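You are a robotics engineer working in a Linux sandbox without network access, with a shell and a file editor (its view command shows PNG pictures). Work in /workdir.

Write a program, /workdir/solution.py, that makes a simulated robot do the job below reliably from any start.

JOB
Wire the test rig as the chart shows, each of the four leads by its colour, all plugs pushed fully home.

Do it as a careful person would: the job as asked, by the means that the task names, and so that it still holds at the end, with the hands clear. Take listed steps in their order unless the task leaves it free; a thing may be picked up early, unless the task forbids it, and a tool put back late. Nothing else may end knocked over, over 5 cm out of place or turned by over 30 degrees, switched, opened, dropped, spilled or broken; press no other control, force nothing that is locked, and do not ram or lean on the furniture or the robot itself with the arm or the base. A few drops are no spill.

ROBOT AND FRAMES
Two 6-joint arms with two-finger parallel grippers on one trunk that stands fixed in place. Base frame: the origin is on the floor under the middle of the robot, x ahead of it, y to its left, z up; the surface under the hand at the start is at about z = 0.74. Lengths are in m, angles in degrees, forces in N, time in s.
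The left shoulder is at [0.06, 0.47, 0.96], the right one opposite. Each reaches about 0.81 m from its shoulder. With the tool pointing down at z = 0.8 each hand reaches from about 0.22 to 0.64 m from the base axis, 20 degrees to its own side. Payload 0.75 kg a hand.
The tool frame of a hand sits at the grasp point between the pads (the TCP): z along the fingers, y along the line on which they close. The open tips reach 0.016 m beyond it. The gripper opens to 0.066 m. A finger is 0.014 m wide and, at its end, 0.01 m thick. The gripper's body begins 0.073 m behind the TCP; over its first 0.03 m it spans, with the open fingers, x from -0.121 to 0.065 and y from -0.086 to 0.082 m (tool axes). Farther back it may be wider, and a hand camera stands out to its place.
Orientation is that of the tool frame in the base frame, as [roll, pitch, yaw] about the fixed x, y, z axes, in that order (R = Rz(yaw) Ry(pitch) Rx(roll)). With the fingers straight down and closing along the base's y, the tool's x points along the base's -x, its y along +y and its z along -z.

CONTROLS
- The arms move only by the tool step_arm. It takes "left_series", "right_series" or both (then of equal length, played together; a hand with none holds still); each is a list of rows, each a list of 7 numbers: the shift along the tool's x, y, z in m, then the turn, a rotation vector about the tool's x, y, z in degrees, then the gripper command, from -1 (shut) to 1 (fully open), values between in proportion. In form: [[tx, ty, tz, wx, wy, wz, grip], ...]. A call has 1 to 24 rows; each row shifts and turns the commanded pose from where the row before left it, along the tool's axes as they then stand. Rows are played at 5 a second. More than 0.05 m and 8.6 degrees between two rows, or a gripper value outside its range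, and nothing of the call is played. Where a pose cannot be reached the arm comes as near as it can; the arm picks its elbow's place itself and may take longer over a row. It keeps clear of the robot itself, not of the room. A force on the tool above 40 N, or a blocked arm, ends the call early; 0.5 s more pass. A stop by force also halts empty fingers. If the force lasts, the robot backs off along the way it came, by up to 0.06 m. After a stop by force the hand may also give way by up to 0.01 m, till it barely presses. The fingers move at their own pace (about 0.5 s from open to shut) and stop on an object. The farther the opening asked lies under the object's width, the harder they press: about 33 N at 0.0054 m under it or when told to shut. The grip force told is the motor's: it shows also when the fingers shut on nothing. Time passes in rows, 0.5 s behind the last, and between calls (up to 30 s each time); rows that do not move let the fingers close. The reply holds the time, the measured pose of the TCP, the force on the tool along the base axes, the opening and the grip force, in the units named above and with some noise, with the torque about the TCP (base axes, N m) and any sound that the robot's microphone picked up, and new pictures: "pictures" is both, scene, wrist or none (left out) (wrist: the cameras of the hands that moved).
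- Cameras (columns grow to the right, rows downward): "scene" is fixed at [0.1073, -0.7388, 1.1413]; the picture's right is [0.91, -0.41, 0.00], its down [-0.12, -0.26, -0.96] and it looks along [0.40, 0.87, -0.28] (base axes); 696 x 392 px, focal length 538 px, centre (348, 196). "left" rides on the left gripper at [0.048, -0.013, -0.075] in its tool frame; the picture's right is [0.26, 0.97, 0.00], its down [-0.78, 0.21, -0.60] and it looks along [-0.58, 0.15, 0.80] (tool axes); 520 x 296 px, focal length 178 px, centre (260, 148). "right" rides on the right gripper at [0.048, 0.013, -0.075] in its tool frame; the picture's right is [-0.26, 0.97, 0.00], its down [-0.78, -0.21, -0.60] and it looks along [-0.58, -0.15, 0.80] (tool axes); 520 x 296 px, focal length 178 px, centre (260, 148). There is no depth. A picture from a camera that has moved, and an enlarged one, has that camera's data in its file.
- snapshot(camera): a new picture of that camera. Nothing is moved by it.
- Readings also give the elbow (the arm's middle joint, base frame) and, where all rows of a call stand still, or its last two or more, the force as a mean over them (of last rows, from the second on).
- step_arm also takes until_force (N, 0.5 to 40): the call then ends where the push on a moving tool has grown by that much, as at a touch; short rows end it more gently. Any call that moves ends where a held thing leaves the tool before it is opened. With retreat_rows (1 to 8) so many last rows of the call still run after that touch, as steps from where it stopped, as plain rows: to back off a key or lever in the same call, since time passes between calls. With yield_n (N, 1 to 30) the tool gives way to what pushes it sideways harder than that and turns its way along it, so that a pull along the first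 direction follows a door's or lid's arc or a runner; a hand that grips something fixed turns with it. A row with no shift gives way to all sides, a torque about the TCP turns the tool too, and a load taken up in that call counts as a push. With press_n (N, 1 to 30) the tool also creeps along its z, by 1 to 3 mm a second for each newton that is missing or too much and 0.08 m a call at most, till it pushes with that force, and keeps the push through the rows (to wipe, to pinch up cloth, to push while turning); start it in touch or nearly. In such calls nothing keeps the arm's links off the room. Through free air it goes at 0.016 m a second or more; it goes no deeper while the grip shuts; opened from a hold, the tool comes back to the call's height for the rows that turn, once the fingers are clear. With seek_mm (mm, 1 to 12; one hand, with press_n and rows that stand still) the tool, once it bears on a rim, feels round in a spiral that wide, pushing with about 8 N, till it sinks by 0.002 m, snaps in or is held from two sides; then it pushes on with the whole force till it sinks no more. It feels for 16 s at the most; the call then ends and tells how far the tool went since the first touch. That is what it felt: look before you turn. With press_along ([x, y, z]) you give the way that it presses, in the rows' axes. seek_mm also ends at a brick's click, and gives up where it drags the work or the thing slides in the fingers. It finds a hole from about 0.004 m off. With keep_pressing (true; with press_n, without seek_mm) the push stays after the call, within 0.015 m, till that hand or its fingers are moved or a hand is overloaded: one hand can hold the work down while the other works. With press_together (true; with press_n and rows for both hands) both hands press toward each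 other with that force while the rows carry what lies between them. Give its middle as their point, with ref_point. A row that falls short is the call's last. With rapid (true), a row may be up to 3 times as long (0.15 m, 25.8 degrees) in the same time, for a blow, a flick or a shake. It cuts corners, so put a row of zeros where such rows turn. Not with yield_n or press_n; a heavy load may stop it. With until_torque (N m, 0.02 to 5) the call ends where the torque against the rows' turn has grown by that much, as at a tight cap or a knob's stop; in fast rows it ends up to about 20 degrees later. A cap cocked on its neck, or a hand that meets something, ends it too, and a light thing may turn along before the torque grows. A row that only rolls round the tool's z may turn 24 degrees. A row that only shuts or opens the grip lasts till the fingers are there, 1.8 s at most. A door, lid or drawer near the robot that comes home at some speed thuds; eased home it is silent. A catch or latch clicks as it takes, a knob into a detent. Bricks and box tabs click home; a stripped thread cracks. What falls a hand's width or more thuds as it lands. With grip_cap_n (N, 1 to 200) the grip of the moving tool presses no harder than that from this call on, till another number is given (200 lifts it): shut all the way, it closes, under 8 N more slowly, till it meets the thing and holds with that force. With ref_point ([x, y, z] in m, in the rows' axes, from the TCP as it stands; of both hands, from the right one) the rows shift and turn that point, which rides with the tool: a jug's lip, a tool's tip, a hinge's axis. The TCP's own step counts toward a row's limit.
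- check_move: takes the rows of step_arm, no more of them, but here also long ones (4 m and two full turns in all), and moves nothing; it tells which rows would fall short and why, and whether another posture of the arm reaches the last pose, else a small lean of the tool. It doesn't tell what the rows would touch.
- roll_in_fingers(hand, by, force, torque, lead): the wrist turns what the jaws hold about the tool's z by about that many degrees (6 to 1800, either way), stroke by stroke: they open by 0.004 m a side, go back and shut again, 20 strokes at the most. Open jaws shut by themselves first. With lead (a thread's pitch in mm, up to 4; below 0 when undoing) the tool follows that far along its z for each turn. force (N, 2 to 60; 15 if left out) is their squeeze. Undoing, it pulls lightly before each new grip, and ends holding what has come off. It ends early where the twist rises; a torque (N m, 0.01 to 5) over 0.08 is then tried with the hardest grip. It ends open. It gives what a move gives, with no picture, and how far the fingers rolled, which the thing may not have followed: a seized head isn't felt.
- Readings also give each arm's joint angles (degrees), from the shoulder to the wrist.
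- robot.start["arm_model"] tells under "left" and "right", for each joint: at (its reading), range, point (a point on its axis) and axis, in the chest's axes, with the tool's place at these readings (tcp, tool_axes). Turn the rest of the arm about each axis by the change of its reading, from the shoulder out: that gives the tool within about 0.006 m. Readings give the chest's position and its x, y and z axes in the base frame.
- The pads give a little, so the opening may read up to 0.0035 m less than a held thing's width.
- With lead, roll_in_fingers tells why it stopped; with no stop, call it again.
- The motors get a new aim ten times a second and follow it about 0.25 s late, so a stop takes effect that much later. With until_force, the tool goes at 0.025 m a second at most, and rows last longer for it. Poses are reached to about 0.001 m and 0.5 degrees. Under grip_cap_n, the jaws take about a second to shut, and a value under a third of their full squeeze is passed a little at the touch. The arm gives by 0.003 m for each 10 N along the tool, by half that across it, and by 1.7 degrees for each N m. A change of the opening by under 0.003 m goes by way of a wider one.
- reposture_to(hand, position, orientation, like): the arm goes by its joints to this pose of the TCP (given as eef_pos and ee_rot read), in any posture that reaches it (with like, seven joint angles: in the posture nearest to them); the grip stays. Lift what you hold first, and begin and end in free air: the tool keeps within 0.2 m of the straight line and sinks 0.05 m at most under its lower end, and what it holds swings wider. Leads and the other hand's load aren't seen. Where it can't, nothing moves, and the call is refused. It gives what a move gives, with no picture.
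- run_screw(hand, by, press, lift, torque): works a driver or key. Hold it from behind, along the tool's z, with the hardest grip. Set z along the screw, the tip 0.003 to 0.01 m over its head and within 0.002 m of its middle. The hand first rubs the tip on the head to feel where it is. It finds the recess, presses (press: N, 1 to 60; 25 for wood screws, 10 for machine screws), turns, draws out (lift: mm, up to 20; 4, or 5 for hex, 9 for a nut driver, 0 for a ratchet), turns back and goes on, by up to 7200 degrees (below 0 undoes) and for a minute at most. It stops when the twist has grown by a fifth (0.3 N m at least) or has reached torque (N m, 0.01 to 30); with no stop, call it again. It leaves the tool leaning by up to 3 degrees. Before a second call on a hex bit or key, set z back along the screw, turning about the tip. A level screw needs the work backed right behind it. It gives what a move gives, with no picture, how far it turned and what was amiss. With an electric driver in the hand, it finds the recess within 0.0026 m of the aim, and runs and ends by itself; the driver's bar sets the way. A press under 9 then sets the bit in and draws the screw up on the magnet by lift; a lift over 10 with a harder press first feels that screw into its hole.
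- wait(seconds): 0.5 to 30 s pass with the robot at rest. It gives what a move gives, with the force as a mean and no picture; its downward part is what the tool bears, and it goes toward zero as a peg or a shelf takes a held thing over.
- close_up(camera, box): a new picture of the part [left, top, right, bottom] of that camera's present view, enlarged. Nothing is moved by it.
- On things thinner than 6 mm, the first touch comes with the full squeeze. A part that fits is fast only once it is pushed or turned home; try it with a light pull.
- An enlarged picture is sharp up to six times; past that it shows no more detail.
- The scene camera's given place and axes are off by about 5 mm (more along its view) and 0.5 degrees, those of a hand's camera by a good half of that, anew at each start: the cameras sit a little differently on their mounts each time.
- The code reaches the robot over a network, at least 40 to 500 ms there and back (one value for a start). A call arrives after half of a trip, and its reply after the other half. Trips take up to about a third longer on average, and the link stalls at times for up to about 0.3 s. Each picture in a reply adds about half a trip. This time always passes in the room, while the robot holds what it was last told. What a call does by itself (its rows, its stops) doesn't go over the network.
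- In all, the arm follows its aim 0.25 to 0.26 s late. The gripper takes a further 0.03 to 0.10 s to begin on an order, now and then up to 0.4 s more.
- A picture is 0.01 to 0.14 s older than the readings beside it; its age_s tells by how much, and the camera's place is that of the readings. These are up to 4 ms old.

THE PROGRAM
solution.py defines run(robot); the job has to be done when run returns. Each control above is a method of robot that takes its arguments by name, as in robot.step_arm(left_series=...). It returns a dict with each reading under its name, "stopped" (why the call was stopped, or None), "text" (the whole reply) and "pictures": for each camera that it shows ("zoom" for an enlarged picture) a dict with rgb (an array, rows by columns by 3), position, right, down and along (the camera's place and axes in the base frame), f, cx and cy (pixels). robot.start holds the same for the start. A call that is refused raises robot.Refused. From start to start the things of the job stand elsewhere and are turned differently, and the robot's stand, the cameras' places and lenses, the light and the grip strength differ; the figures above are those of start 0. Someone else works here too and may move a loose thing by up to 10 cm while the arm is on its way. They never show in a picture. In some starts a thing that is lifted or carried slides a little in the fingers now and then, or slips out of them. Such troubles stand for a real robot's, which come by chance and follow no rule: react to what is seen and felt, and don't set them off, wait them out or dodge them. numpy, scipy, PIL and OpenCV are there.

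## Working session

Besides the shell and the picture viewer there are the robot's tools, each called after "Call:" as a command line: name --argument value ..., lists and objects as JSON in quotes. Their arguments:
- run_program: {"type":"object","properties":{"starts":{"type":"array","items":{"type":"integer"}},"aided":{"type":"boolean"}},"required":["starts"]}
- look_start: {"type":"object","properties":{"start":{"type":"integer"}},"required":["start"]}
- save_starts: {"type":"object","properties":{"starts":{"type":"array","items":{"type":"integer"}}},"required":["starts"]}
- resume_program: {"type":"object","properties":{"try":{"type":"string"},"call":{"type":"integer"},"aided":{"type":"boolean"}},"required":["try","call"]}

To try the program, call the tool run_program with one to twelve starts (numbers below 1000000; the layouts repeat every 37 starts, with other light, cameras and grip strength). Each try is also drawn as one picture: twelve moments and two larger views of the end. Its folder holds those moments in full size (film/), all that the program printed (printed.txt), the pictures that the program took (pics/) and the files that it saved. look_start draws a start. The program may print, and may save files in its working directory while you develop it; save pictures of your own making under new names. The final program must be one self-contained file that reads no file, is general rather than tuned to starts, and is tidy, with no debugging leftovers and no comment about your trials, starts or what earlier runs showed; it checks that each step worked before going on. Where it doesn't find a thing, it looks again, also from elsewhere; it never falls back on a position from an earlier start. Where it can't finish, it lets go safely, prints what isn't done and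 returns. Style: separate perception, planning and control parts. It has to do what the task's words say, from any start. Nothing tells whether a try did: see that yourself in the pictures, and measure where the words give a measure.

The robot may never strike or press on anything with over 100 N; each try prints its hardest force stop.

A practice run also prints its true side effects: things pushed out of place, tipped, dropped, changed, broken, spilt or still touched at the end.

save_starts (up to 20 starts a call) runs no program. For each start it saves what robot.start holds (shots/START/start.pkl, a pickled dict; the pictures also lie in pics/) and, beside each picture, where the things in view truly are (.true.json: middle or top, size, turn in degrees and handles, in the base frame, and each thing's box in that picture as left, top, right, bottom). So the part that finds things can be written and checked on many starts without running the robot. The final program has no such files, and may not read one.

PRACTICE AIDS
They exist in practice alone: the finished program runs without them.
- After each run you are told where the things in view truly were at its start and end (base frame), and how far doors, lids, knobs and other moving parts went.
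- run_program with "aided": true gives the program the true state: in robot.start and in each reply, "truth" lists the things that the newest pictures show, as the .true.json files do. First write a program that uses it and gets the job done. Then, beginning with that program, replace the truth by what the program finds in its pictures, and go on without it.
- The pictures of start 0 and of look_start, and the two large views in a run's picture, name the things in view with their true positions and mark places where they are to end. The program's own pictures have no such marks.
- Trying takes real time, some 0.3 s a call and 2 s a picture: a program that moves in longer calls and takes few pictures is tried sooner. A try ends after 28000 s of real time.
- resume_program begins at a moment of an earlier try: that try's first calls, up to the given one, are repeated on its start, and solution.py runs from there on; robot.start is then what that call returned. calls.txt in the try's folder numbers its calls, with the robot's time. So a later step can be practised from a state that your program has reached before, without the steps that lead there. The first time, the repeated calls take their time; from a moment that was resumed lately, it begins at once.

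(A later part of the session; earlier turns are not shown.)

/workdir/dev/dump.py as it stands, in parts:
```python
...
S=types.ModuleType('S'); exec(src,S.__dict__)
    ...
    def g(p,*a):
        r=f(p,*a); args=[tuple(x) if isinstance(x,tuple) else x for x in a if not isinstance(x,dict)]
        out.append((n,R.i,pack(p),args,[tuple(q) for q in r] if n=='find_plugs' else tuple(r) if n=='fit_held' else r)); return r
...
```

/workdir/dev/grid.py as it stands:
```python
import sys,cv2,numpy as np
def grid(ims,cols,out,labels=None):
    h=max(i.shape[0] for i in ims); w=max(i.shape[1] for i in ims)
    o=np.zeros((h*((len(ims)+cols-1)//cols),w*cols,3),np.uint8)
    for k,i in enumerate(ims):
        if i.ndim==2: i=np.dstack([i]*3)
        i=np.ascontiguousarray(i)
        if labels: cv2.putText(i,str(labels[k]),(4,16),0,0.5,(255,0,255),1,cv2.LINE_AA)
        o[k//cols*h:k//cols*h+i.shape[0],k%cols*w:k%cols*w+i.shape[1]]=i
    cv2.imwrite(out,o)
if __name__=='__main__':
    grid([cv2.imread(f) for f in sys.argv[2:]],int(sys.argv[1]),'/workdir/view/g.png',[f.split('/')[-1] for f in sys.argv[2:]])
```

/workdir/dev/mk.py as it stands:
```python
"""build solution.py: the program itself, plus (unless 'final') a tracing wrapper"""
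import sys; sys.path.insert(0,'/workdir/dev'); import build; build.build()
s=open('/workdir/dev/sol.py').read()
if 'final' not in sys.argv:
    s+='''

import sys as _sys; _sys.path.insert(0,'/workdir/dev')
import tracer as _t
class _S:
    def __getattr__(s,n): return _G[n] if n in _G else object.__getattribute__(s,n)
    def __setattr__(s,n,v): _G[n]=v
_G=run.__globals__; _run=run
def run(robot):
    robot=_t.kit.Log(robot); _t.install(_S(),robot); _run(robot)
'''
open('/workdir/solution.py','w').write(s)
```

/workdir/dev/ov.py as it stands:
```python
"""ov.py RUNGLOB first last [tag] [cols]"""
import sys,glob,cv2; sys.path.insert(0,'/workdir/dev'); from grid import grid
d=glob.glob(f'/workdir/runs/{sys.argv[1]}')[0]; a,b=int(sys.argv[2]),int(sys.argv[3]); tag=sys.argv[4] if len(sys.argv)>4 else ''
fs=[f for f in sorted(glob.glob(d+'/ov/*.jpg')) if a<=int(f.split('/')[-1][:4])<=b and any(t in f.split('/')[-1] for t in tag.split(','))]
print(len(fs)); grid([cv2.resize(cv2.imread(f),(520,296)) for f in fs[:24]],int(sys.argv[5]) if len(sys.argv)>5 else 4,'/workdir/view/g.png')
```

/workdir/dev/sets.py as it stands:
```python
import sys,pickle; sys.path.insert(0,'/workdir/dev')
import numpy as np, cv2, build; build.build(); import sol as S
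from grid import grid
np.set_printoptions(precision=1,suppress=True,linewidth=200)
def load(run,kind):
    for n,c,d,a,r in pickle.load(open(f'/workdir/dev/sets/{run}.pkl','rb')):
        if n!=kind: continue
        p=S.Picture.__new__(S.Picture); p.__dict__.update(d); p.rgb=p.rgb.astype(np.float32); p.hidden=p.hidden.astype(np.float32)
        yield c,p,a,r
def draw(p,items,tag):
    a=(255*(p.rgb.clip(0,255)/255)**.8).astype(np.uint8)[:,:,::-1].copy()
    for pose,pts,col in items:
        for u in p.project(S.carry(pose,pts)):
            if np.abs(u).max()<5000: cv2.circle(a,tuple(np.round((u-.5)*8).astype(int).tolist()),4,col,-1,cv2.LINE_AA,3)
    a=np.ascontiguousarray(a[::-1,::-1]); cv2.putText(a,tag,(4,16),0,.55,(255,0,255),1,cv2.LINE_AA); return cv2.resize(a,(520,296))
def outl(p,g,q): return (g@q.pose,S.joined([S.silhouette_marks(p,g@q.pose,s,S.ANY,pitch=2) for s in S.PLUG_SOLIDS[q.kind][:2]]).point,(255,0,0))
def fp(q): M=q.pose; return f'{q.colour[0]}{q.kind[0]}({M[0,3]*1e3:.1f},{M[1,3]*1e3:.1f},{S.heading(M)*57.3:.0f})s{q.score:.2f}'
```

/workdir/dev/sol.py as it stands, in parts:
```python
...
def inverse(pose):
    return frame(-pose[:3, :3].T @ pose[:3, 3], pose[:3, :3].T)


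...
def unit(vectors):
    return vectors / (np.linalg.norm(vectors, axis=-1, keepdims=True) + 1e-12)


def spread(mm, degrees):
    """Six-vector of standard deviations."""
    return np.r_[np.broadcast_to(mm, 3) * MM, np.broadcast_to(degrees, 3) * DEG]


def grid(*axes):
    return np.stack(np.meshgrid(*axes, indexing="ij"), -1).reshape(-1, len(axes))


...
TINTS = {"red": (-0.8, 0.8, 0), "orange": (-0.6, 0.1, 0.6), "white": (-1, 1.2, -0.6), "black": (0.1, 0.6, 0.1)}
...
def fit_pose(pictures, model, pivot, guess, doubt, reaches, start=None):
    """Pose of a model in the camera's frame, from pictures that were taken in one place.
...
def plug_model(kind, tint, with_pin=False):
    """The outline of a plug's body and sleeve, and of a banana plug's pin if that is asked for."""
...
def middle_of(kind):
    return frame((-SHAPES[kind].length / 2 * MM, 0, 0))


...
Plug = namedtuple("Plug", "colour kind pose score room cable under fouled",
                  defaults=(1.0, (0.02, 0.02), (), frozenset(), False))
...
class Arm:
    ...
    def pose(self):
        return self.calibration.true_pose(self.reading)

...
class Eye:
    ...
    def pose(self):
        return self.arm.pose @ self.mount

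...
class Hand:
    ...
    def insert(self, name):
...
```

View /workdir/runs/027_start27/film.png

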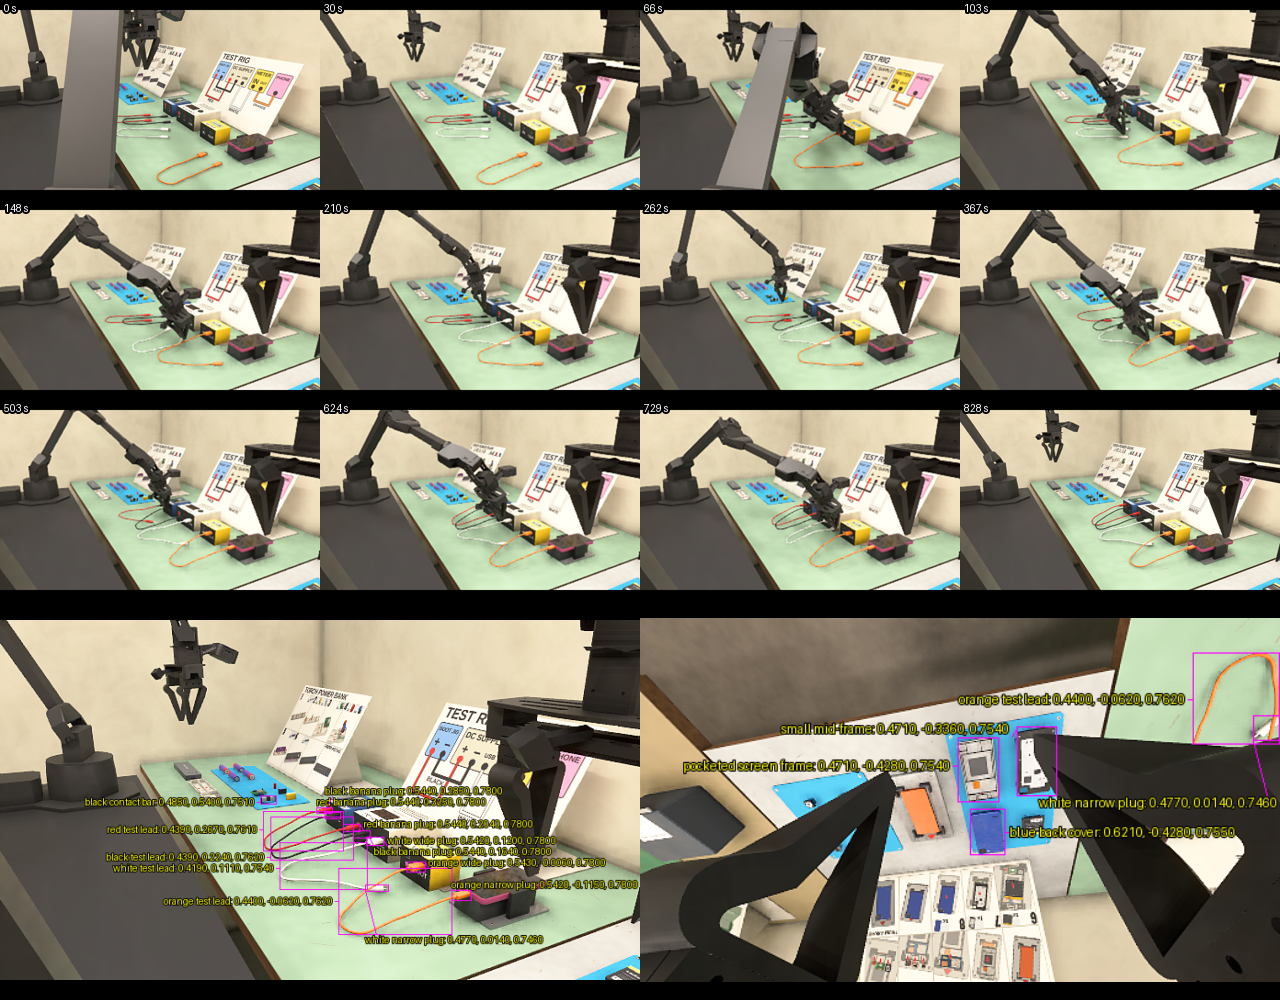

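```bash
cd /workdir; awk '{n=substr($1,2)+0} n>=72&&n<=124' runs/027_start27/trace.txt | cut -c1-200 | grep -v '> lower' | head -90;  echo ......; awk '{n=substr($1,2)+0} n>=525&&n<=556' runs/027_start27/trace.txt | cut -c1-200; cd dev; python ov.py 027_start27 85 580 fit_held 5 >/dev/null; ls ../runs/027_start27/ov | grep held | tr '\n' ' '
```

```text
c72 = loose_plugs -> [wn(-112.2,-67.8,3.5 y-30 p-0.0 r-1) s1.00 room20/20, ww(-111.7,-70.5,4.0 y-31 p-0.0 r0) s0.60 room20/20]
c72 = look_closer -> wn(-112.2,-67.8,3.5 y-30 p-0.0 r-1) s1.00 room20/20
c72 = plan -> grasp left lean25 back19 ease6
c72 > pick left wn(-112.2,-67.8,3.5 y-30 p-0.0 r-1) s1.00 room20/20 (-19.0,0.0,14.1 y180 p25.0 r180)
c73    l 4 tcp(-127.9,-59.5,36.6 y-30 p-24.8 r-0) lead [-1.2 -0.4 -3.2] F [-2.7  2.9  2.3] o20.0 q-24/24  
c74    l 1 tcp(-126.6,-58.2,33.2 y-30 p-24.9 r0) lead [-2.9 -0.6 -3.8] F [-3.4  3.7  2.6] o20.0 q-25/24  
c75    l 1 tcp(-128.3,-58.3,28.8 y-30 p-24.5 r0) lead [-6.5  3.7 -7.3] F [ 0.9 -0.7  1.7] o20.0 q-25/23  
c76    l 1 tcp(-129.8,-57.5,24.4 y-30 p-24.4 r0) lead [-3.3  5.  -6.7] F [ 0.7 -0.2  1.8] o20.0 q-25/23  
c77    l 1 tcp(-128.6,-57.3,21.2 y-30 p-24.9 r-0) lead [-3.5  4.3 -6. ] F [ 0.7 -1.3  1.3] o20.0 q-26/22  
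c78    l 1 tcp(-128.2,-58.2,20.0 y-30 p-25.1 r-0) lead [-3.9  4.6 -7.2] F [-0.3 -1.4  2. ] o20.0 q-26/21  
c79    l 1 tcp(-128.3,-58.3,19.2 y-31 p-25.0 r-0) lead [-4.1  5.  -7.7] F [-0.7  0.2  3.9] o20.0 q-26/21  
c80    l 1 tcp(-128.0,-58.5,19.2 y-30 p-25.3 r-1) lead [-4.7  5.7 -8.8] F [-3.9  0.7 11.4] o20.0 q-26/21  
c81    l 2 tcp(-128.9,-57.8,22.5 y-30 p-24.7 r0) lead [ 2.9 -5.4 17.3] F [ 0.5  0.2 -2.8] o20.0 q-26/22  
c82    l 1 tcp(-128.3,-59.7,24.5 y-30 p-24.8 r-0) lead [ 2.8 -5.2 15.9] F [ 0.4  0.2 -3.1] o20.0 q-25/22  
c83    l 1 tcp(-128.3,-57.6,21.8 y-30 p-24.7 r0) lead [-3.3  5.8 -7.4] F [ 0.3 -1.3  1.2] o20.0 q-26/22  
c84    l 1 tcp(-128.5,-57.3,20.7 y-30 p-24.8 r0) lead [-3.4  5.  -8. ] F [ 1.2 -1.1  2.5] o20.0 q-26/22  
c85    l 1 tcp(-129.2,-57.2,19.5 y-30 p-24.7 r-0) lead [-2.7  5.  -6.7] F [-1.  -0.8  5.1] o11.5 q-26/22  
c85 > insert left METER IN
c86    l 14 tip(-17.3,-129.5,47.9 y-0 p0.3 r-0) lead [-0.   1.7 -3.1] F [-6.4  7.8  1.5] o11.5 q-25/61  
c87    l 1 tip(-17.1,-129.6,47.4 y-0 p0.3 r-0) lead [-0.1  1.9 -2.5] F [-7.8  7.6  0.9] o11.5 q-25/61  
c87    loc 0.89 426 [-0.1  0.4 -1.  -0.2  0.3 -0. ]
c88    fit_held 0.99 73
c88 = held_pose -> (-11.9,0.4,22.0 y179 p-25.1 r180)
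c88 > glide left METER IN [0. 0.] -0.0060
c89    l 1 tip(-10.9,-128.1,50.7 y0 p-0.4 r-0) lead [-0.4  2.9 -5.7] F [-0.4  0.6  1.7] o11.5 q-27/61  
c90    l 1 tip(-11.9,-127.0,45.6 y0 p0.2 r0) lead [-0.4  2.1 -4.8] F [-3.6  4.1  2.4] o11.5 q-26/61  
c91    l 1 tip(-7.8,-126.5,41.1 y0 p0.4 r0) lead [-0.2  1.6 -2. ] F [-6.8  7.4  0.5] o11.5 q-26/61  
c92    l 1 tip(-5.5,-127.1,41.7 y-0 p0.1 r0) lead [ 1.3  2.5 -0.9] F [-6.8  7.1  1.2] o11.5 q-26/61  
c93    l 1 tip(-4.8,-126.3,41.7 y-0 p0.1 r0) lead [ 0.5  1.7 -0.9] F [-5.5  6.   1.3] o11.5 q-26/61  
c93    loc 0.89 343 [-0.4 -0.4  0.1 -0.2  0.1 -0.1]
c94    fit_held 0.97 74
c94 = held_pose -> (-11.8,0.4,21.8 y179 p-25.2 r-180)
c94 > glide left METER IN [0. 0.] 0.0025
c95    l 1 tip(-2.8,-127.9,42.7 y-0 p-0.3 r-0) lead [ 0.2  3.1 -1.8] F [-1.8  1.2  1. ] o11.5 q-26/60  
c96    l 1 tip(-3.1,-126.9,42.5 y-0 p-0.2 r0) lead [-0.8  4.  -3.4] F [-6.1  7.9  0.8] o11.5 q-26/60  
c97    l 1 tip(-1.7,-125.2,40.4 y0 p0.3 r0) lead [-1.   2.8 -2.7] F [-6.1  8.5  0.9] o11.5 q-26/61  
c98    l 1 tip(-0.2,-126.6,41.0 y-0 p0.0 r-0) lead [ 0.2  2.7 -2.5] F [-3.1  3.2  0.4] o11.5 q-26/61  
c99    l 1 tip(0.2,-126.4,40.2 y-0 p-0.1 r0) lead [ 1.   2.9 -2.7] F [-4.6  3.4  2.5] o11.5 q-26/61  
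c100    l 1 tip(0.4,-126.7,40.3 y-0 p-0.2 r-0) lead [ 0.7  4.1 -4.2] F [-2.3  1.4  4.1] o11.5 q-26/61  
c101    l 1 tip(1.2,-127.5,41.1 y0 p0.2 r-0) lead [ 1.2  5.4 -5.7] F [-11.1  10.1   3.6] o11.5 q-25/62  
c102    l 1 tip(2.2,-126.5,35.8 y-1 p-0.4 r0) lead [ 0.1  7.5 -5.3] F [ 2.9 -7.7  6.1] o11.5 q-26/60  
c103    l 1 tip(0.7,-126.4,35.5 y-0 p0.7 r0) lead [3.7 5.7 0.7] F [-8.2  7.5  0.8] o11.5 q-25/62  
c104    l 1 tip(2.4,-125.6,33.2 y0 p0.1 r0) lead [ 3.   7.1 -1.5] F [ 1.  -5.9  6.4] o11.5 q-26/61  
c105    l 1 tip(3.4,-126.3,33.3 y0 p0.2 r-0) lead [5.  4.5 2.2] F [-5.1  2.4  0.7] o11.5 q-25/61  
c105 > push_home left METER IN
c106    l 9 tip(12.2,-127.7,26.4 y0 p2.5 r1) lead [-4.4  5.1  8.4] F [-30.7  22.    3.1] o11.6 q-22/69  P16
c107    l 3 tip(11.9,-126.5,26.1 y0 p3.0 r1) lead [0. 0. 0.] F [-9.6  9.1 -2.4] o11.3 q-22/70 {'stopped': 'stopped in row 2 (left hand): the force on the tool changed by as much as was asked; the c', 
c107 = push_home -> False
c107 > draw_back left METER IN
c108    l 4 tip(-11.9,-127.4,23.9 y0 p2.6 r1) lead [ 1.7 -3.  17.9] F [  7.4 -10.   -1.3] o11.3 q-24/62  
c109    l 4 tip(-17.8,-127.2,49.1 y-0 p-0.5 r0) lead [ 1.  -3.9 16.5] F [ 8.1 -7.3 -2.2] o11.3 q-27/59  
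c110    l 1 tip(-18.3,-127.8,49.2 y-0 p-0.6 r0) lead [ 1.6 -3.3 16.4] F [ 6.6 -8.5 -1.2] o11.3 q-27/59  
c110    loc 0.88 422 [ 0.6  0.4 -0.1  0.   0.  -0. ]
c111    fit_held 0.30 24
c111    fit_held 0.35 30
c111 = held_pose -> None
c111 !! insert the plug does not show in the fingers
c111 > draw_back left METER IN
c112    l 2 tip(-30.2,-126.9,48.3 y-0 p-1.1 r0) lead [ 1.5 -3.7 15.9] F [ 7.3 -8.6 -3. ] o11.3 q-29/56  
c112 > lay_down left (-70.0,-126.0,3.3 y0 p-0.0 r0)
c113    l 9 tip(-63.8,-123.1,22.6 y1 p-0.4 r-0) lead [ -1.9   0.6 -10.9] F [-0.7  0.6  2.5] o11.3 q-31/51  
c114    l 1 tip(-62.3,-126.7,22.1 y1 p-0.5 r-0) lead [-1.3 -0.3 -7.7] F [-4.5  6.9  1.4] o11.3 q-31/51  
c115    l 1 tip(-61.0,-127.4,20.4 y1 p0.1 r-1) lead [-0.3  1.6 -9.9] F [-5.1  5.8  2.8] o11.3 q-30/51  
c116    l 1 tip(-61.3,-126.2,18.8 y1 p0.4 r-1) lead [-1.6  3.4 -9.2] F [-2.8  4.1  2.5] o11.3 q-30/51  
c117    l 1 tip(-61.2,-124.1,15.8 y1 p0.0 r-0) lead [ -6.1   2.8 -13.7] F [ 2.4 -1.4  3.6] o11.3 q-31/51  
c118    l 1 tip(-61.0,-124.9,14.4 y1 p-0.2 r-0) lead [ -7.3   2.9 -16.2] F [ 1.2 -0.7  4.1] o11.3 q-31/51  
c119    l 1 tip(-61.3,-125.6,13.0 y1 p-0.0 r-0) lead [ -9.2   2.8 -17.7] F [ 3.8 -1.2  7. ] o11.3 q-31/51  
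c119 > let_go left
c120    l 1 tcp(-87.6,-125.5,30.2 y-1 p-25.8 r0) lead [-1.1 -2.   9.8] F [ 5.2 -6.2 -0.8] o11.3 q-31/50  
c121    l 1 tcp(-88.6,-125.6,30.1 y-1 p-25.7 r0) lead [-0.2 -2.   9.9] F [ 4.1 -4.  -2.7] o21.3 q-31/50  
c122    l 7 tcp(-99.4,-125.7,103.8 y-1 p-26.2 r0) lead [ 1.7 -4.2 18.6] F [ 1.  -0.5 -3.5] o21.3 q-30/56  
c122 > look_from left (-221.0,-61.7,200.0 y165 p19.4 r175)
c123    l 6 tcp(-222.1,-58.6,201.6 y-15 p-20.5 r5) lead [-1.4 -1.6  7.8] F [ 3.1 -5.1 -0.4] o66.2 q-25/61  
c124    l 1 tcp(-223.5,-57.5,201.2 y-15 p-20.3 r5) lead [-0.8 -0.8  8.3] F [ 2.7 -6.2 -1.4] o66.2 q-25/61  
c124    loc 0.77 400 [ 0.8  0.3  1.1 -0.5  0.1 -0.1]
c124 = look_from -> True
......
c525 = loose_plugs -> [wn(-80.5,-145.9,3.7 y-39 p-0.2 r-0) s0.97 room20/20]
c525 = look_closer -> wn(-80.5,-145.9,3.7 y-39 p-0.2 r-0) s0.97 room20/20
c525 = plan -> grasp left lean30 back19 ease9
c525 > pick left wn(-80.5,-145.9,3.7 y-39 p-0.2 r-0) s0.97 room20/20 (-19.0,0.0,14.0 y180 p30.0 r180)
c526    l 5 tcp(-94.5,-133.2,38.4 y-39 p-30.1 r0) lead [ 0.3  0.  -6.8] F [-2.9  4.4  2.4] o20.1 q-19/25  
c526 > lower left (-95.3,-134.1,14.7 y141 p30.0 r180)
c527    l 1 tcp(-94.0,-134.4,34.7 y-39 p-30.1 r-0) lead [-0.9  0.6 -7. ] F [-2.5  3.6  1.3] o20.1 q-18/25  
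c528    l 1 tcp(-94.7,-134.8,31.3 y-39 p-30.1 r-0) lead [-3.1 -0.3 -7.5] F [-3.5  5.7  1.4] o20.1 q-19/25  
c529    l 1 tcp(-95.5,-134.3,26.8 y-39 p-29.9 r0) lead [-2.9 -0.2 -7. ] F [-3.1  4.2  2.6] o20.1 q-19/25  
c530    l 1 tcp(-94.6,-134.2,24.4 y-39 p-30.0 r-0) lead [-1.1  2.1 -8.5] F [-2.9  2.9  1.8] o20.1 q-19/24  
c531    l 1 tcp(-94.0,-133.9,22.8 y-38 p-30.1 r-0) lead [-2.1  2.1 -9.4] F [-1.2  2.   1.7] o20.1 q-18/24  
c532    l 1 tcp(-96.5,-134.1,18.9 y-39 p-29.6 r0) lead [-3.2  0.2 -8. ] F [-3.9  5.1  1.8] o20.1 q-19/24  
c533    l 1 tcp(-96.7,-134.1,18.0 y-39 p-29.6 r-0) lead [ 0.3  2.3 -9.6] F [-3.7  5.   4.7] o20.1 q-19/24  
c534    l 1 tcp(-94.7,-135.8,18.9 y-39 p-30.4 r0) lead [ -0.5   4.1 -13. ] F [-6.7  6.8  8.1] o19.7 q-20/23  
c535    l 2 tcp(-94.1,-133.6,25.3 y-39 p-30.0 r0) lead [ 1.  -0.9 13.7] F [ 4.5 -4.5 -3.3] o19.9 q-19/24  
c535 > lower left (-95.3,-134.1,19.9 y141 p30.0 r180)
c536    l 1 tcp(-95.3,-134.0,24.3 y-38 p-30.4 r-1) lead [ 2.1 -1.6 13.6] F [ 3.6 -5.6 -3.5] o19.9 q-19/23  
c537    l 1 tcp(-95.2,-133.3,23.2 y-38 p-30.6 r-1) lead [ 2.3 -1.8 13.7] F [ 5.  -5.9 -2.9] o19.9 q-19/23  
c538    l 1 tcp(-95.3,-134.5,22.1 y-39 p-30.6 r-0) lead [-2.6  0.6 -8.7] F [-3.   5.   1.9] o19.9 q-20/23  
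c539    l 1 tcp(-96.3,-134.0,18.5 y-39 p-29.8 r0) lead [-1.8  0.4 -7.4] F [-3.5  5.9  1.4] o19.9 q-20/24  
c540    l 1 tcp(-95.8,-134.4,19.1 y-39 p-30.0 r0) lead [-2.3  0.8 -8.1] F [-2.1  5.5  2.2] o11.3 q-20/24  
c540 > insert left METER IN
c541    l 14 tip(-18.6,-128.8,48.6 y-0 p-0.0 r-0) lead [ 1.8  1.8 -6.4] F [-6.   6.3  0.2] o11.3 q-33/54  
c542    l 1 tip(-17.7,-128.1,48.1 y-0 p-0.0 r-0) lead [ 0.9  1.2 -5.9] F [-4.7  5.5  1.4] o11.3 q-33/54  
c542    loc 0.70 341 [-0.7  0.3  0.2 -0.2  0.1 -0.3]
c543    fit_held 0.98 80
c543 = held_pose -> (-7.6,-0.0,16.4 y180 p-21.4 r-180)
c543 !! insert the plug has slid too far in the fingers
c543 > draw_back left METER IN
c544    l 2 tip(-35.1,-128.0,51.2 y-0 p-8.1 r-0) lead [ 0.3 -3.7 17. ] F [ 5.9 -7.4 -3.6] o11.3 q-33/53  
c544 > lay_down left (-70.0,-126.0,3.3 y0 p-0.0 r0)
c545    l 9 tip(-68.2,-125.9,28.4 y0 p-8.7 r-0) lead [-1.5  0.6 -9. ] F [-1.2  1.5  2. ] o11.3 q-38/48  
c545 > lower left (-89.0,-126.0,20.4 y180 p30.0 r180)
c546    l 1 tip(-67.9,-127.0,24.3 y1 p-8.4 r-0) lead [-1.   2.  -7.6] F [-3.5  5.6  1.2] o11.3 q-38/48  
c547    l 1 tip(-67.0,-124.9,20.0 y1 p-8.6 r0) lead [ -2.    5.1 -11.5] F [ 0.2 -1.8  1.9] o11.3 q-38/48  
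c548    l 1 tip(-67.2,-124.1,16.8 y1 p-8.4 r0) lead [ -2.5   3.7 -10.8] F [-1.1 -0.6  1.7] o11.3 q-38/48  
c549    l 1 tip(-67.9,-125.6,14.4 y0 p-8.5 r-0) lead [ -4.7   1.8 -10.7] F [ 1.  -0.4  1.3] o11.3 q-38/47  
c550    l 1 tip(-67.6,-127.8,11.6 y0 p-8.6 r-0) lead [-2.3 -0.2 -6.1] F [-2.7  2.6  1.6] o11.3 q-39/47  
c551    l 1 tip(-68.1,-126.7,10.0 y0 p-8.7 r-0) lead [-4.5  4.  -9.7] F [0.1 2.2 3.2] o11.3 q-39/47  
c551 > let_go left
c552    l 1 tcp(-89.3,-126.7,19.3 y0 p-30.1 r-0) lead [-4.5  4.  -9.7] F [ 1.1 -1.5  1.4] o21.3 q-39/47  
c553    l 8 tcp(-97.9,-126.0,103.1 y0 p-30.1 r-0) lead [-0.5 -5.2 19.4] F [ 0.5  0.6 -3.6] o21.3 q-35/54  
c553 > look_from left (-190.0,-137.2,200.0 y165 p19.4 r175)
c554    l 5 tcp(-188.9,-137.2,202.3 y-15 p-19.8 r5) lead [-2.1 -2.1 13.7] F [-0.8 -0.2 -2.8] o65.8 q-23/71  
c555    l 1 tcp(-190.2,-137.2,202.7 y-15 p-19.6 r5) lead [-0.3 -2.  14.4] F [ 0.7 -1.5 -2.3] o65.8 q-23/72  
c555    loc 0.72 431 [ 0.8  0.8  0.7 -0.4  0.1  0. ]
c555 = look_from -> True
c556 = loose_plugs -> [wn(-75.0,-143.4,3.3 y-33 p0.1 r0) s0.99 room20/20]
c556 = choose_move -> [wn(-75.0,-143.4,3.3 y-33 p0.1 r0) s0.99 room20/20, METER IN, False]
c556 = plan -> grasp left lean30 back19 ease8
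0045_015fit_held.jpg 0052_017fit_held.jpg 0088_023fit_held.jpg 0094_025fit_held.jpg 0111_027fit_held.jpg 0111_028fit_held.jpg 0144_034fit_held.jpg 0151_036fit_held.jpg 0187_042fit_held.jpg 0194_044fit_held.jpg 0228_050fit_held.jpg 0235_052fit_held.jpg 0270_058fit_held.jpg 0276_060fit_held.jpg 0313_066fit_held.jpg 0345_072fit_held.jpg 0398_082fit_held.jpg 0398_083fit_held.jpg 0405_085fit_held.jpg 0405_086fit_held.jpg 0442_092fit_held.jpg 0449_094fit_held.jpg 0508_104fit_held.jpg 0543_110fit_held.jpg 0575_116fit_held.jpg 0611_122fit_held.jpg 0643_128fit_held.jpg 
```

```bash
cd /workdir; python - <<'EOF'
import glob,cv2,numpy as np
d='/workdir/runs/027_start27/ov/'
import os
names=[f for f in sorted(os.listdir(d)) if f[:4] in ('0087','0088','0111','0312','0313','0344','0345','0525','0542','0543','0556','0643')]
print(names)
ims=[cv2.resize(cv2.imread(d+f),(520,296)) for f in names][:12]
while len(ims)%3: ims.append(ims[0]*0)
cv2.imwrite('/workdir/view/g.png',np.vstack([np.hstack(ims[i:i+3]) for i in range(0,len(ims),3)]))
EOF
grep -h 'held_pose\|> insert' runs/027_start27/trace.txt | tail -22
```

```text
['0087_022locate.jpg', '0088_023fit_held.jpg', '0111_027fit_held.jpg', '0111_028fit_held.jpg', '0312_065locate.jpg', '0313_066fit_held.jpg', '0344_071locate.jpg', '0345_072fit_held.jpg', '0525_108find.jpg', '0542_109locate.jpg', '0543_110fit_held.jpg', '0556_112find.jpg', '0643_128fit_held.jpg']
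c310 > insert left METER IN
c313 = held_pose -> (-5.1,0.1,15.3 y180 p-25.5 r-179)
c342 > insert left METER IN
c345 = held_pose -> (-7.5,-0.0,16.5 y180 p-23.2 r-180)
c395 > insert left BOOT JIG -
c398 = held_pose -> (-13.5,-0.0,19.8 y-180 p-26.0 r178)
c405 = held_pose -> (-13.2,0.0,19.3 y180 p-26.3 r178)
c439 > insert left DC SUPPLY +
c442 = held_pose -> (-15.5,0.2,16.0 y180 p-11.0 r178)
c449 = held_pose -> (-15.1,0.1,15.6 y180 p-11.6 r178)
c481 > insert left METER IN
c505 > insert left METER IN
c508 = held_pose -> (-7.1,0.0,14.9 y180 p-22.2 r-180)
c540 > insert left METER IN
c543 = held_pose -> (-7.6,-0.0,16.4 y180 p-21.4 r-180)
c572 > insert left METER IN
c575 = held_pose -> (-6.8,0.1,15.7 y180 p-23.4 r-180)
c608 > insert left METER IN
c611 = held_pose -> (-5.0,0.0,16.5 y179 p-24.4 r-180)
c640 > insert left METER IN
c643 = held_pose -> (-7.1,0.1,18.1 y180 p-24.5 r-180)
c674 > insert left METER IN
```

View /workdir/view/g.png

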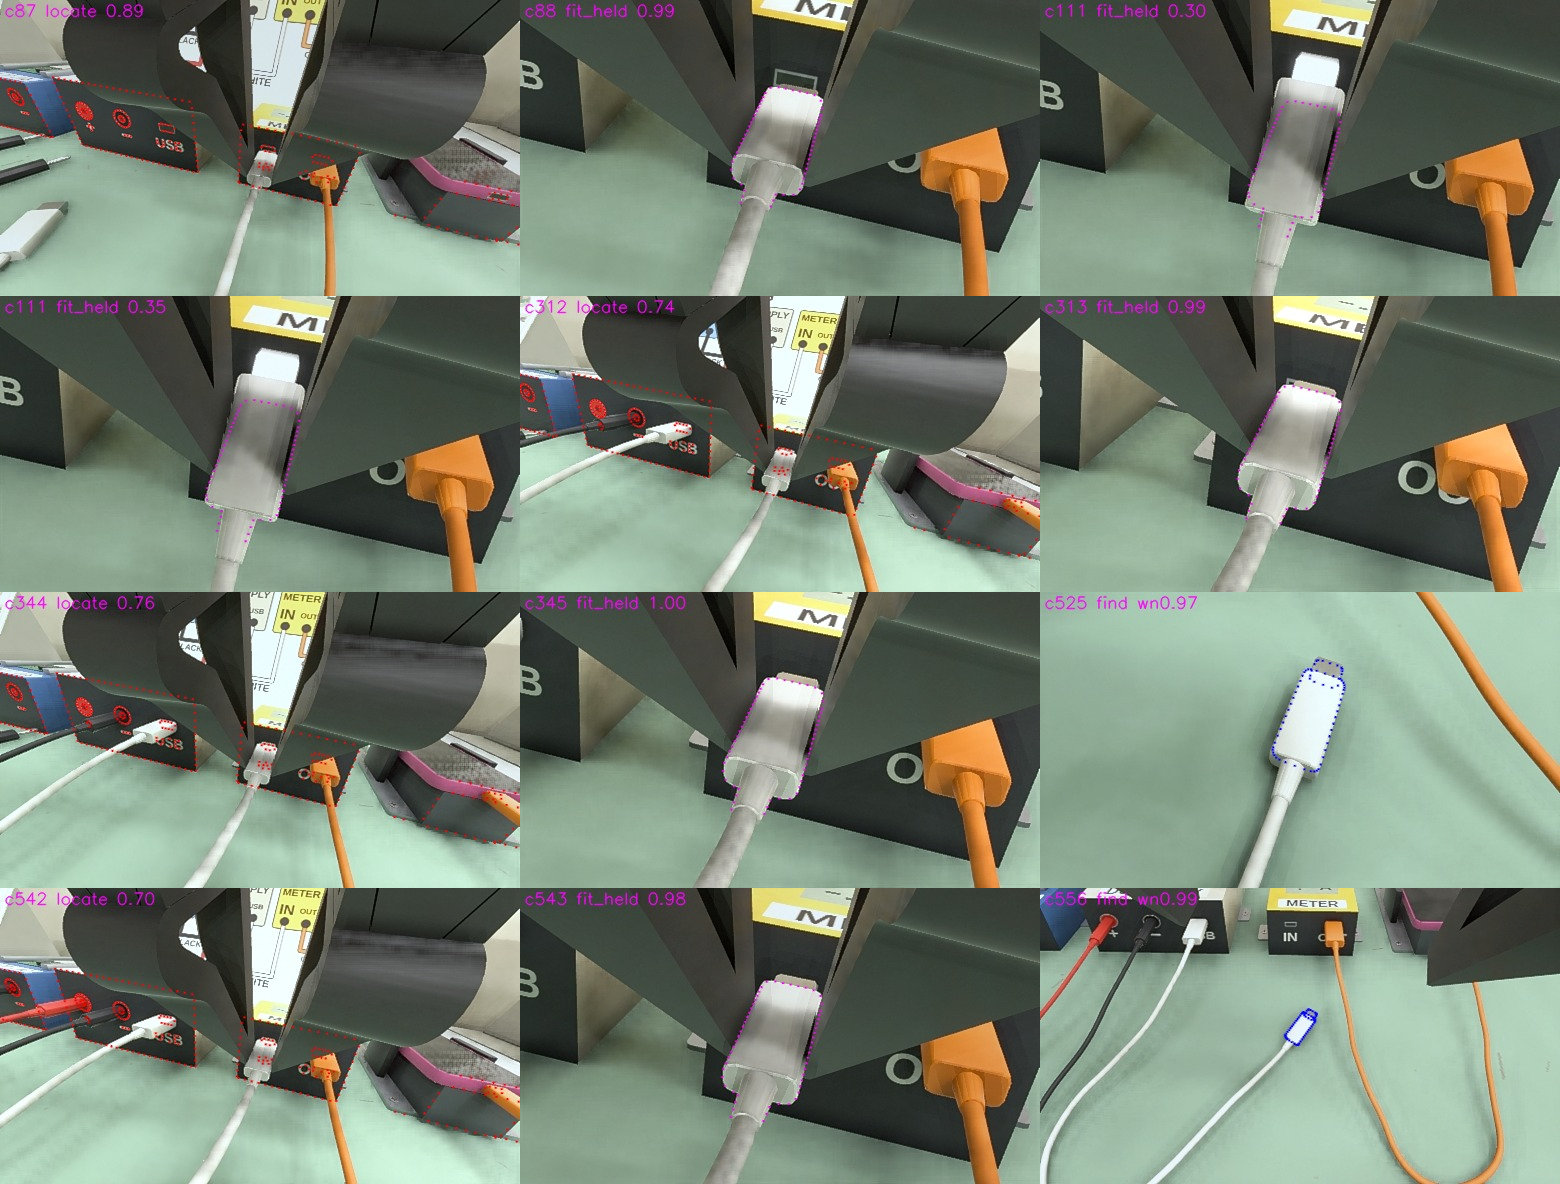

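```bash
cd /workdir; sed -n '520,528p' runs/027_start27/calls.txt | cut -c1-150; cat > solution.py <<'EOF'
def run(robot):
    r=robot.snapshot(camera="left")
    for t in r.get("truth",[]):
        if 'white' in str(t): print(t)
    print(r["left_eef_pos"])
EOF
```

```text
520 625.9 s step_arm
521 626.7 s step_arm
522 627.1 s close_up
523 629.9 s step_arm
524 630.7 s step_arm
525 631.1 s close_up
526 633.2 s step_arm
527 634.3 s step_arm
528 635.2 s step_arm
```

Call:
resume_program --try "027_start27" --call 525 --aided true

```text
start 27: the program crashed; ended at 624 s after 1 calls; force stops 4, the hardest at 45 N; side effects: none; picture: runs/028_start27/film.png
truly, at the start (base frame, m): red test lead middle [0.353, 0.33, 0.743]; red banana plug middle [0.467, 0.322, 0.745], turned -110.0 degrees; red banana plug middle [0.444, 0.262, 0.745], turned -110.0 degrees; black test lead middle [0.414, 0.277, 0.743]; black banana plug middle [0.528, 0.274, 0.745], turned -108.0 degrees; black banana plug middle [0.508, 0.213, 0.745], turned -108.0 degrees; white test lead middle [0.355, 0.179, 0.742]; white wide plug middle [0.463, 0.154, 0.744], turned -120.0 degrees; white narrow plug middle [0.431, 0.099, 0.743], turned -120.0 degrees; orange test lead middle [0.377, -0.108, 0.742]; orange wide plug middle [0.479, -0.062, 0.744], turned -82.0 degrees; orange narrow plug middle [0.487, -0.126, 0.743], turned -82.0 degrees; black contact bar middle [0.485, 0.54, 0.751], turned -90.0 degrees; yellow torch module middle [0.55, 0.54, 0.751], turned -90.0 degrees; green charger board middle [0.485, 0.61, 0.755], turned -90.0 degrees; blue charge display middle [0.55, 0.6, 0.75], turned -90.0 degrees
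truly, at the end (base frame, m): red test lead middle [0.353, 0.33, 0.743]; red banana plug middle [0.467, 0.322, 0.745], turned -110.0 degrees; red banana plug middle [0.444, 0.262, 0.745], turned -110.0 degrees; black test lead middle [0.414, 0.277, 0.743]; black banana plug middle [0.528, 0.274, 0.745], turned -108.0 degrees; black banana plug middle [0.508, 0.213, 0.745], turned -108.0 degrees; white test lead middle [0.366, 0.082, 0.742]; white wide plug middle [0.47, 0.152, 0.744], turned -69.0 degrees; white narrow plug middle [0.468, 0.036, 0.743], turned -92.0 degrees; orange test lead middle [0.44, -0.061, 0.762]; orange wide plug middle [0.543, -0.006, 0.78], turned -90.0 degrees; orange narrow plug middle [0.542, -0.115, 0.78], turned -90.0 degrees; pocketed screen frame middle [0.471, -0.428, 0.754], turned -90.0 degrees; small mid-frame middle [0.471, -0.336, 0.754], turned -90.0 degrees; wiring chart middle [0.815, 0.124, 0.873], turned -91.0 degrees; blue back cover middle [0.621, -0.428, 0.755], turned -90.0 degrees
{'name': 'white test lead', 'centre': [0.366, 0.082, 0.742], 'corners': [[0.308, 0.105, 0.742], [0.302, 0.053, 0.742], [0.451, 0.037, 0.743], [0.452, 0.145, 0.744]], 'top_z': 0.744}
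{'name': 'white wide plug', 'centre': [0.47, 0.152, 0.744], 'size': [0.016, 0.008, 0.043], 'yaw': -69.0, 'tilt': 90, 'foot_top_z': [0.74, 0.748]}
{'name': 'white narrow plug', 'centre': [0.468, 0.036, 0.743], 'size': [0.012, 0.007, 0.038], 'yaw': -92.0, 'tilt': 90, 'foot_top_z': [0.74, 0.747]}
Traceback (most recent call last):
  File "solution.py", line 5, in run
    print(r["left_eef_pos"])
          ~^^^^^^^^^^^^^^^^
KeyError: 'left_eef_pos'
```

```bash
cd /workdir/dev; python mk.py; cat dump.py kit.py
```

```text
"""dump.py RUN : replay a run with its own solution and keep what the detectors were given"""
import sys,pickle,types,glob; sys.path.insert(0,'/workdir/dev')
import kit, numpy as np, cv2
run=sys.argv[1]; src=open(glob.glob(f'/workdir/runs/{run}')[0]+'/solution.py').read().split('import sys as _sys')[0]
S=types.ModuleType('S'); exec(src,S.__dict__)
R=kit.Replay(None,run,10**6); R.N=min(len(R.log)-1,int(sys.argv[2]) if len(sys.argv)>2 else 10**6); out=[]
def pack(p): return dict(rgb=p.rgb.astype(np.float16),hidden=p.hidden.astype(np.uint8),focal=p.focal,centre=p.centre,size=p.size)
def hook(n):
    f=getattr(S,n)
    def g(p,*a):
        r=f(p,*a); args=[tuple(x) if isinstance(x,tuple) else x for x in a if not isinstance(x,dict)]
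        out.append((n,R.i,pack(p),args,[tuple(q) for q in r] if n=='find_plugs' else tuple(r) if n=='fit_held' else r)); return r
    setattr(S,n,g)
hook("find_plugs")
try: S.run(R)
except SystemExit: pass
pickle.dump(out,open(f'/workdir/dev/sets/{run}.pkl','wb')); print(len(out))
import numpy as np, pickle, os, time, cv2
from scipy.spatial.transform import Rotation as Rot
np.set_printoptions(precision=4,suppress=True,linewidth=170)
def rv(v): return Rot.from_rotvec(v).as_matrix()
def logR(R): return Rot.from_matrix(R).as_rotvec()
def T(R,p):
    M=np.eye(4); M[:3,:3]=R; M[:3,3]=p; return M
def inv(M): return T(M[:3,:3].T,-M[:3,:3].T@M[:3,3])
def pose(r,h): return T(Rot.from_euler('xyz',r[h+'_ee_rot'],degrees=True).as_matrix(),r[h+'_eef_pos'])
DOWN=np.diag([-1.,1,-1])
def ori(yaw,pitch,roll=0):
    return Rot.from_euler('z',yaw,degrees=True).as_matrix()@Rot.from_euler('x',roll,degrees=True).as_matrix()@Rot.from_euler('y',-pitch,degrees=True).as_matrix()@DOWN
def campose(p): return T(np.array([p['right'],p['down'],p['along']]).T,p['position'])
class Log:
    def __init__(s,robot):
        s.r=robot; s.start=robot.start; s.Refused=robot.Refused; s.f=open('log.pkl','wb'); s.n=0
        s._w('start',{},robot.start)
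    def _w(s,n,k,r):
        r=dict(r); r['pictures']={c:{**p,'rgb':None,'png':cv2.imencode('.png',np.ascontiguousarray(p['rgb']))[1].tobytes()} for c,p in (r.get('pictures') or {}).items()}
        pickle.dump((n,k,r),s.f); s.f.flush()
    def __getattr__(s,n):
        def f(**k):
            r=getattr(s.r,n)(**k); s.n+=1; s._w(n,k,r); return r
        return f
def readlog(d):
    out=[]
    with open(d+'/log.pkl','rb') as f:
        while True:
            try: n,k,r=pickle.load(f)
            except EOFError: break
            for p in r['pictures'].values(): p['rgb']=cv2.imdecode(np.frombuffer(p.pop('png'),np.uint8),1)
            out.append((n,k,r))
    return out
class Kin:
    def __init__(s,start,h):
        m=start['arm_model'][h]; i=[0,1,3,4,5,6]
        s.at=np.radians(np.array(m['at'])[i]); s.rng=np.radians(np.array(m['range'])[i])
        s.pt=np.array(m['point'])[i]+[0,0,0.96]; s.ax=np.array(m['axis'])[i]; s.ax/=np.linalg.norm(s.ax,axis=1)[:,None]
        s.T0=T(Rot.from_matrix(np.array(m['tool_axes']).T).as_matrix(),np.array(m['tcp'])+[0,0,0.96])
    def fk(s,q):
        M=np.eye(4); ax=[];pt=[]
        for j in range(6):
            ax.append(M[:3,:3]@s.ax[j]); pt.append(M[:3,:3]@s.pt[j]+M[:3,3])
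            R=rv(s.ax[j]*(q[j]-s.at[j])); M=M@T(R,s.pt[j]-R@s.pt[j])
        M=M@s.T0; ax=np.array(ax); pt=np.array(pt)
        return M,np.vstack([np.cross(ax,M[:3,3]-pt).T,ax.T])
    def ik(s,M,q):
        q=np.array(q,float)
        for _ in range(40):
            F,J=s.fk(q); e=np.r_[M[:3,3]-F[:3,3],logR(M[:3,:3]@F[:3,:3].T)]
            if np.abs(e).max()<1e-6: break
            d=np.linalg.solve(J.T@J+1e-5*np.eye(6),J.T@e); q+=d/max(1,np.abs(d).max()/0.3)
        return q,np.abs(e).max()
def joints(r,h): return np.radians(np.array(r[h+'_joint angles'])[[0,1,3,4,5,6]])
class Bot:
    def __init__(s,robot):
        s.r=Log(robot); s.last=robot.start; s.cmd={h:pose(robot.start,h) for h in('left','right')}; s.g={'left':1,'right':1}
    def rows(s,h,M,step=0.025,ang=6,g=None):
        M0=s.cmd[h]; g=s.g[h] if g is None else g
        w=logR(M0[:3,:3].T@M[:3,:3]); d=M[:3,3]-M0[:3,3]
        n=int(max(np.linalg.norm(d)/step,np.degrees(np.linalg.norm(w))/ang))+1
        rows=[];Rc=M0[:3,:3]
        for i in range(n):
            rows.append([float(x) for x in (*(Rc.T@d/n),*np.degrees(w/n),g)]); Rc=Rc@rv(w/n)
        return rows
    def go(s,h,M,g=None,hold=1,step=0.025,ang=6,**k):
        if g is not None: s.g[h]=g
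        rows=s.rows(h,M,step,ang)+[[0,0,0,0,0,0,s.g[h]]]*hold
        k.setdefault('pictures','none')
        for i in range(0,len(rows),24):
            kk=dict(k)
            if i+24<len(rows): kk['pictures']='none'
            r=s.r.step_arm(**{h+'_series':rows[i:i+24]},**kk)
            if r['stopped']: print('STOP',r['stopped']); break
        s.cmd[h]=M.copy(); s.last=r; return r
    def err(s,h,M):
        P=pose(s.last,h); return np.r_[(M[:3,3]-P[:3,3])*1000,np.degrees(logR(M[:3,:3]@P[:3,:3].T))]
    def zoom(s,cam,c,k):
        W,H=(696,392) if cam=='scene' else (520,296)
        w,h=W/k/2,H/k/2; x=min(max(c[0],w),W-w); y=min(max(c[1],h),H-h)
        return s.r.close_up(camera=cam,box=[round(x-w),round(y-h),round(x+w),round(y+h)])['pictures']['zoom']
def proj(p,X,C=None):
    C=campose(p) if C is None else C
    Y=(np.asarray(X)-C[:3,3])@C[:3,:3]; return Y[...,:2]/Y[...,2:]*p['f']+[p['cx'],p['cy']]
def angle_about(ax,a,b):
    a=a-ax*(a@ax); b=b-ax*(b@ax); return np.arctan2(ax@np.cross(a,b),a@b)
def aik(k,M):
    S=k.pt[1]; E0=k.pt[2]; W0=k.pt[4]; ax=k.ax
    W=M[:3,3]+M[:3,:3]@(k.T0[:3,:3].T@(W0-k.T0[:3,3]))
    l1=np.linalg.norm(E0-S); l2=np.linalg.norm(W0-E0); d=np.zeros(6)
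    c=((W-S)@(W-S)-l1*l1-l2*l2)/(2*l1*l2)
    if abs(c)>1: return None
    d[0]=angle_about(ax[0],W0-S,W-S); R=rv(ax[0]*d[0])
    d[2]=np.arccos(c)-angle_about(ax[2],E0-S,W0-E0)
    d[1]=angle_about(ax[1],E0-S+rv(ax[2]*d[2])@(W0-E0),R.T@(W-S))
    R=(R@rv(ax[1]*d[1])@rv(ax[2]*d[2])).T@M[:3,:3]@k.T0[:3,:3].T
    z0=k.T0[:3,2]; z=R@z0; f=(W0-E0)/l2
    d[3]=angle_about(ax[3],z0,z); d[4]=np.arccos(z@f)-np.arccos(z0@f)
    R=(rv(ax[3]*d[3])@rv(ax[4]*d[4])).T@R
    d[5]=angle_about(ax[5],ax[4],R@ax[4])
    return (k.at+d+np.pi)%(2*np.pi)-np.pi
class Replay:
    """serves the first n calls from an earlier log, then the live robot"""
    def __init__(s,robot,run,n,quiet=False):
        import glob
        s.log=readlog(sorted(glob.glob(f'/workdir/runs/{run}*'))[0]); s.r=robot; s.start=s.log[0][2]; s.i=0; s.N=n; s.Refused=getattr(robot,'Refused',RuntimeError); s.quiet=quiet
    def __getattr__(s,n):
        def f(**k):
            s.i+=1
            if s.i>s.N:
                if s.r is None: raise SystemExit
                return getattr(s.r,n)(**k)
            ln,lk,r=s.log[s.i]
            same=ln==n and set(lk)==set(k) and all(np.shape(lk[a])==np.shape(k[a]) and (np.allclose(lk[a],k[a],atol=2e-4) if not isinstance(k[a],str) else lk[a]==k[a]) for a in k)
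            if not same and not s.quiet: print('REPLAY differs',s.i,ln,n); s.quiet=True
            return r
        return f
```

```bash
cd /workdir/dev; sed 's/^hook("find_plugs")/hook("find_plugs"); S.find_rig=lambda p: None/' dump.py > dump2.py; time python dump2.py 027_start27 2>&1 | tail -3
cat > t18.py <<'EOF'
import sys; sys.path.insert(0,'/workdir/dev')
from sets import *
ims=[]; prev=None
for c,p,a,r in load('027_start27','find_plugs'):
    q=[S.Plug(*x) for x in r if x[0]=='white' and x[1]=='narrow']
    if not q: continue
    q=q[0]; C=a[0]; g=S.inverse(C); pose=g@q.pose; reach=1e-3/pose[2,3]; model=S.plug_model('narrow',S.TINTS['white'])
    f=S.fit_pose([p],model,pose@S.middle_of('narrow'),pose,S.spread((4,4,5),(10,12,5)),(2.5*reach,2.5*reach,1.5*reach,1.5*reach,reach,reach))
    M=C@f.pose; mid=(q.pose@S.middle_of('narrow'))[:3,3]; ray=S.unit(mid-C[:3,3])
    line=f'{c} {fp(q)} free ({M[0,3]*1e3:.1f},{M[1,3]*1e3:.1f},{M[2,3]*1e3:.1f}) p{-np.arcsin(M[2,0])*57.3:.0f} r{np.arctan2(M[2,1],M[2,2])*57.3:.0f} sh{f.share:.2f}'
    if a[2] is not None and prev:
        o,d=prev; t=np.linalg.lstsq(np.c_[d,-ray],C[:3,3]-o,rcond=None)[0]
        line+=f' tri {(C[:3,3]+t[1]*ray)*1e3} mid {mid*1e3} ang {np.arccos(d@ray)*57.3:.0f}'
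    prev=(C[:3,3],ray); print(line)
    if c in(522,525,298,294): ims.append(cv2.resize(draw(p,[outl(p,g,q)],f'c{c}'),None,fx=1.8,fy=1.8))
grid(ims,2,'/workdir/view/g.png')
EOF
python t18.py
```

```text
    pickle.dump(out,open(f'/workdir/dev/sets/{run}.pkl','wb')); print(len(out))
    ~~~~~~~~~~~^^^^^^^^^^^^^^^^^^^^^^^^^^^^^^^^^^^^^^^^^^^^^^^
_pickle.PicklingError: Can't pickle <class 'S.Plug'>: import of module 'S' failed
real	0m54.379s
user	0m59.786s
sys	0m1.597s
Traceback (most recent call last):
  File "/workdir/dev/t18.py", line 4, in <module>
    for c,p,a,r in load('027_start27','find_plugs'):
                   ~~~~^^^^^^^^^^^^^^^^^^^^^^^^^^^^
  File "/workdir/dev/sets.py", line 6, in load
    for n,c,d,a,r in pickle.load(open(f'/workdir/dev/sets/{run}.pkl','rb')):
                     ~~~~~~~~~~~^^^^^^^^^^^^^^^^^^^^^^^^^^^^^^^^^^^^^^^^^^^
EOFError: Ran out of input
```

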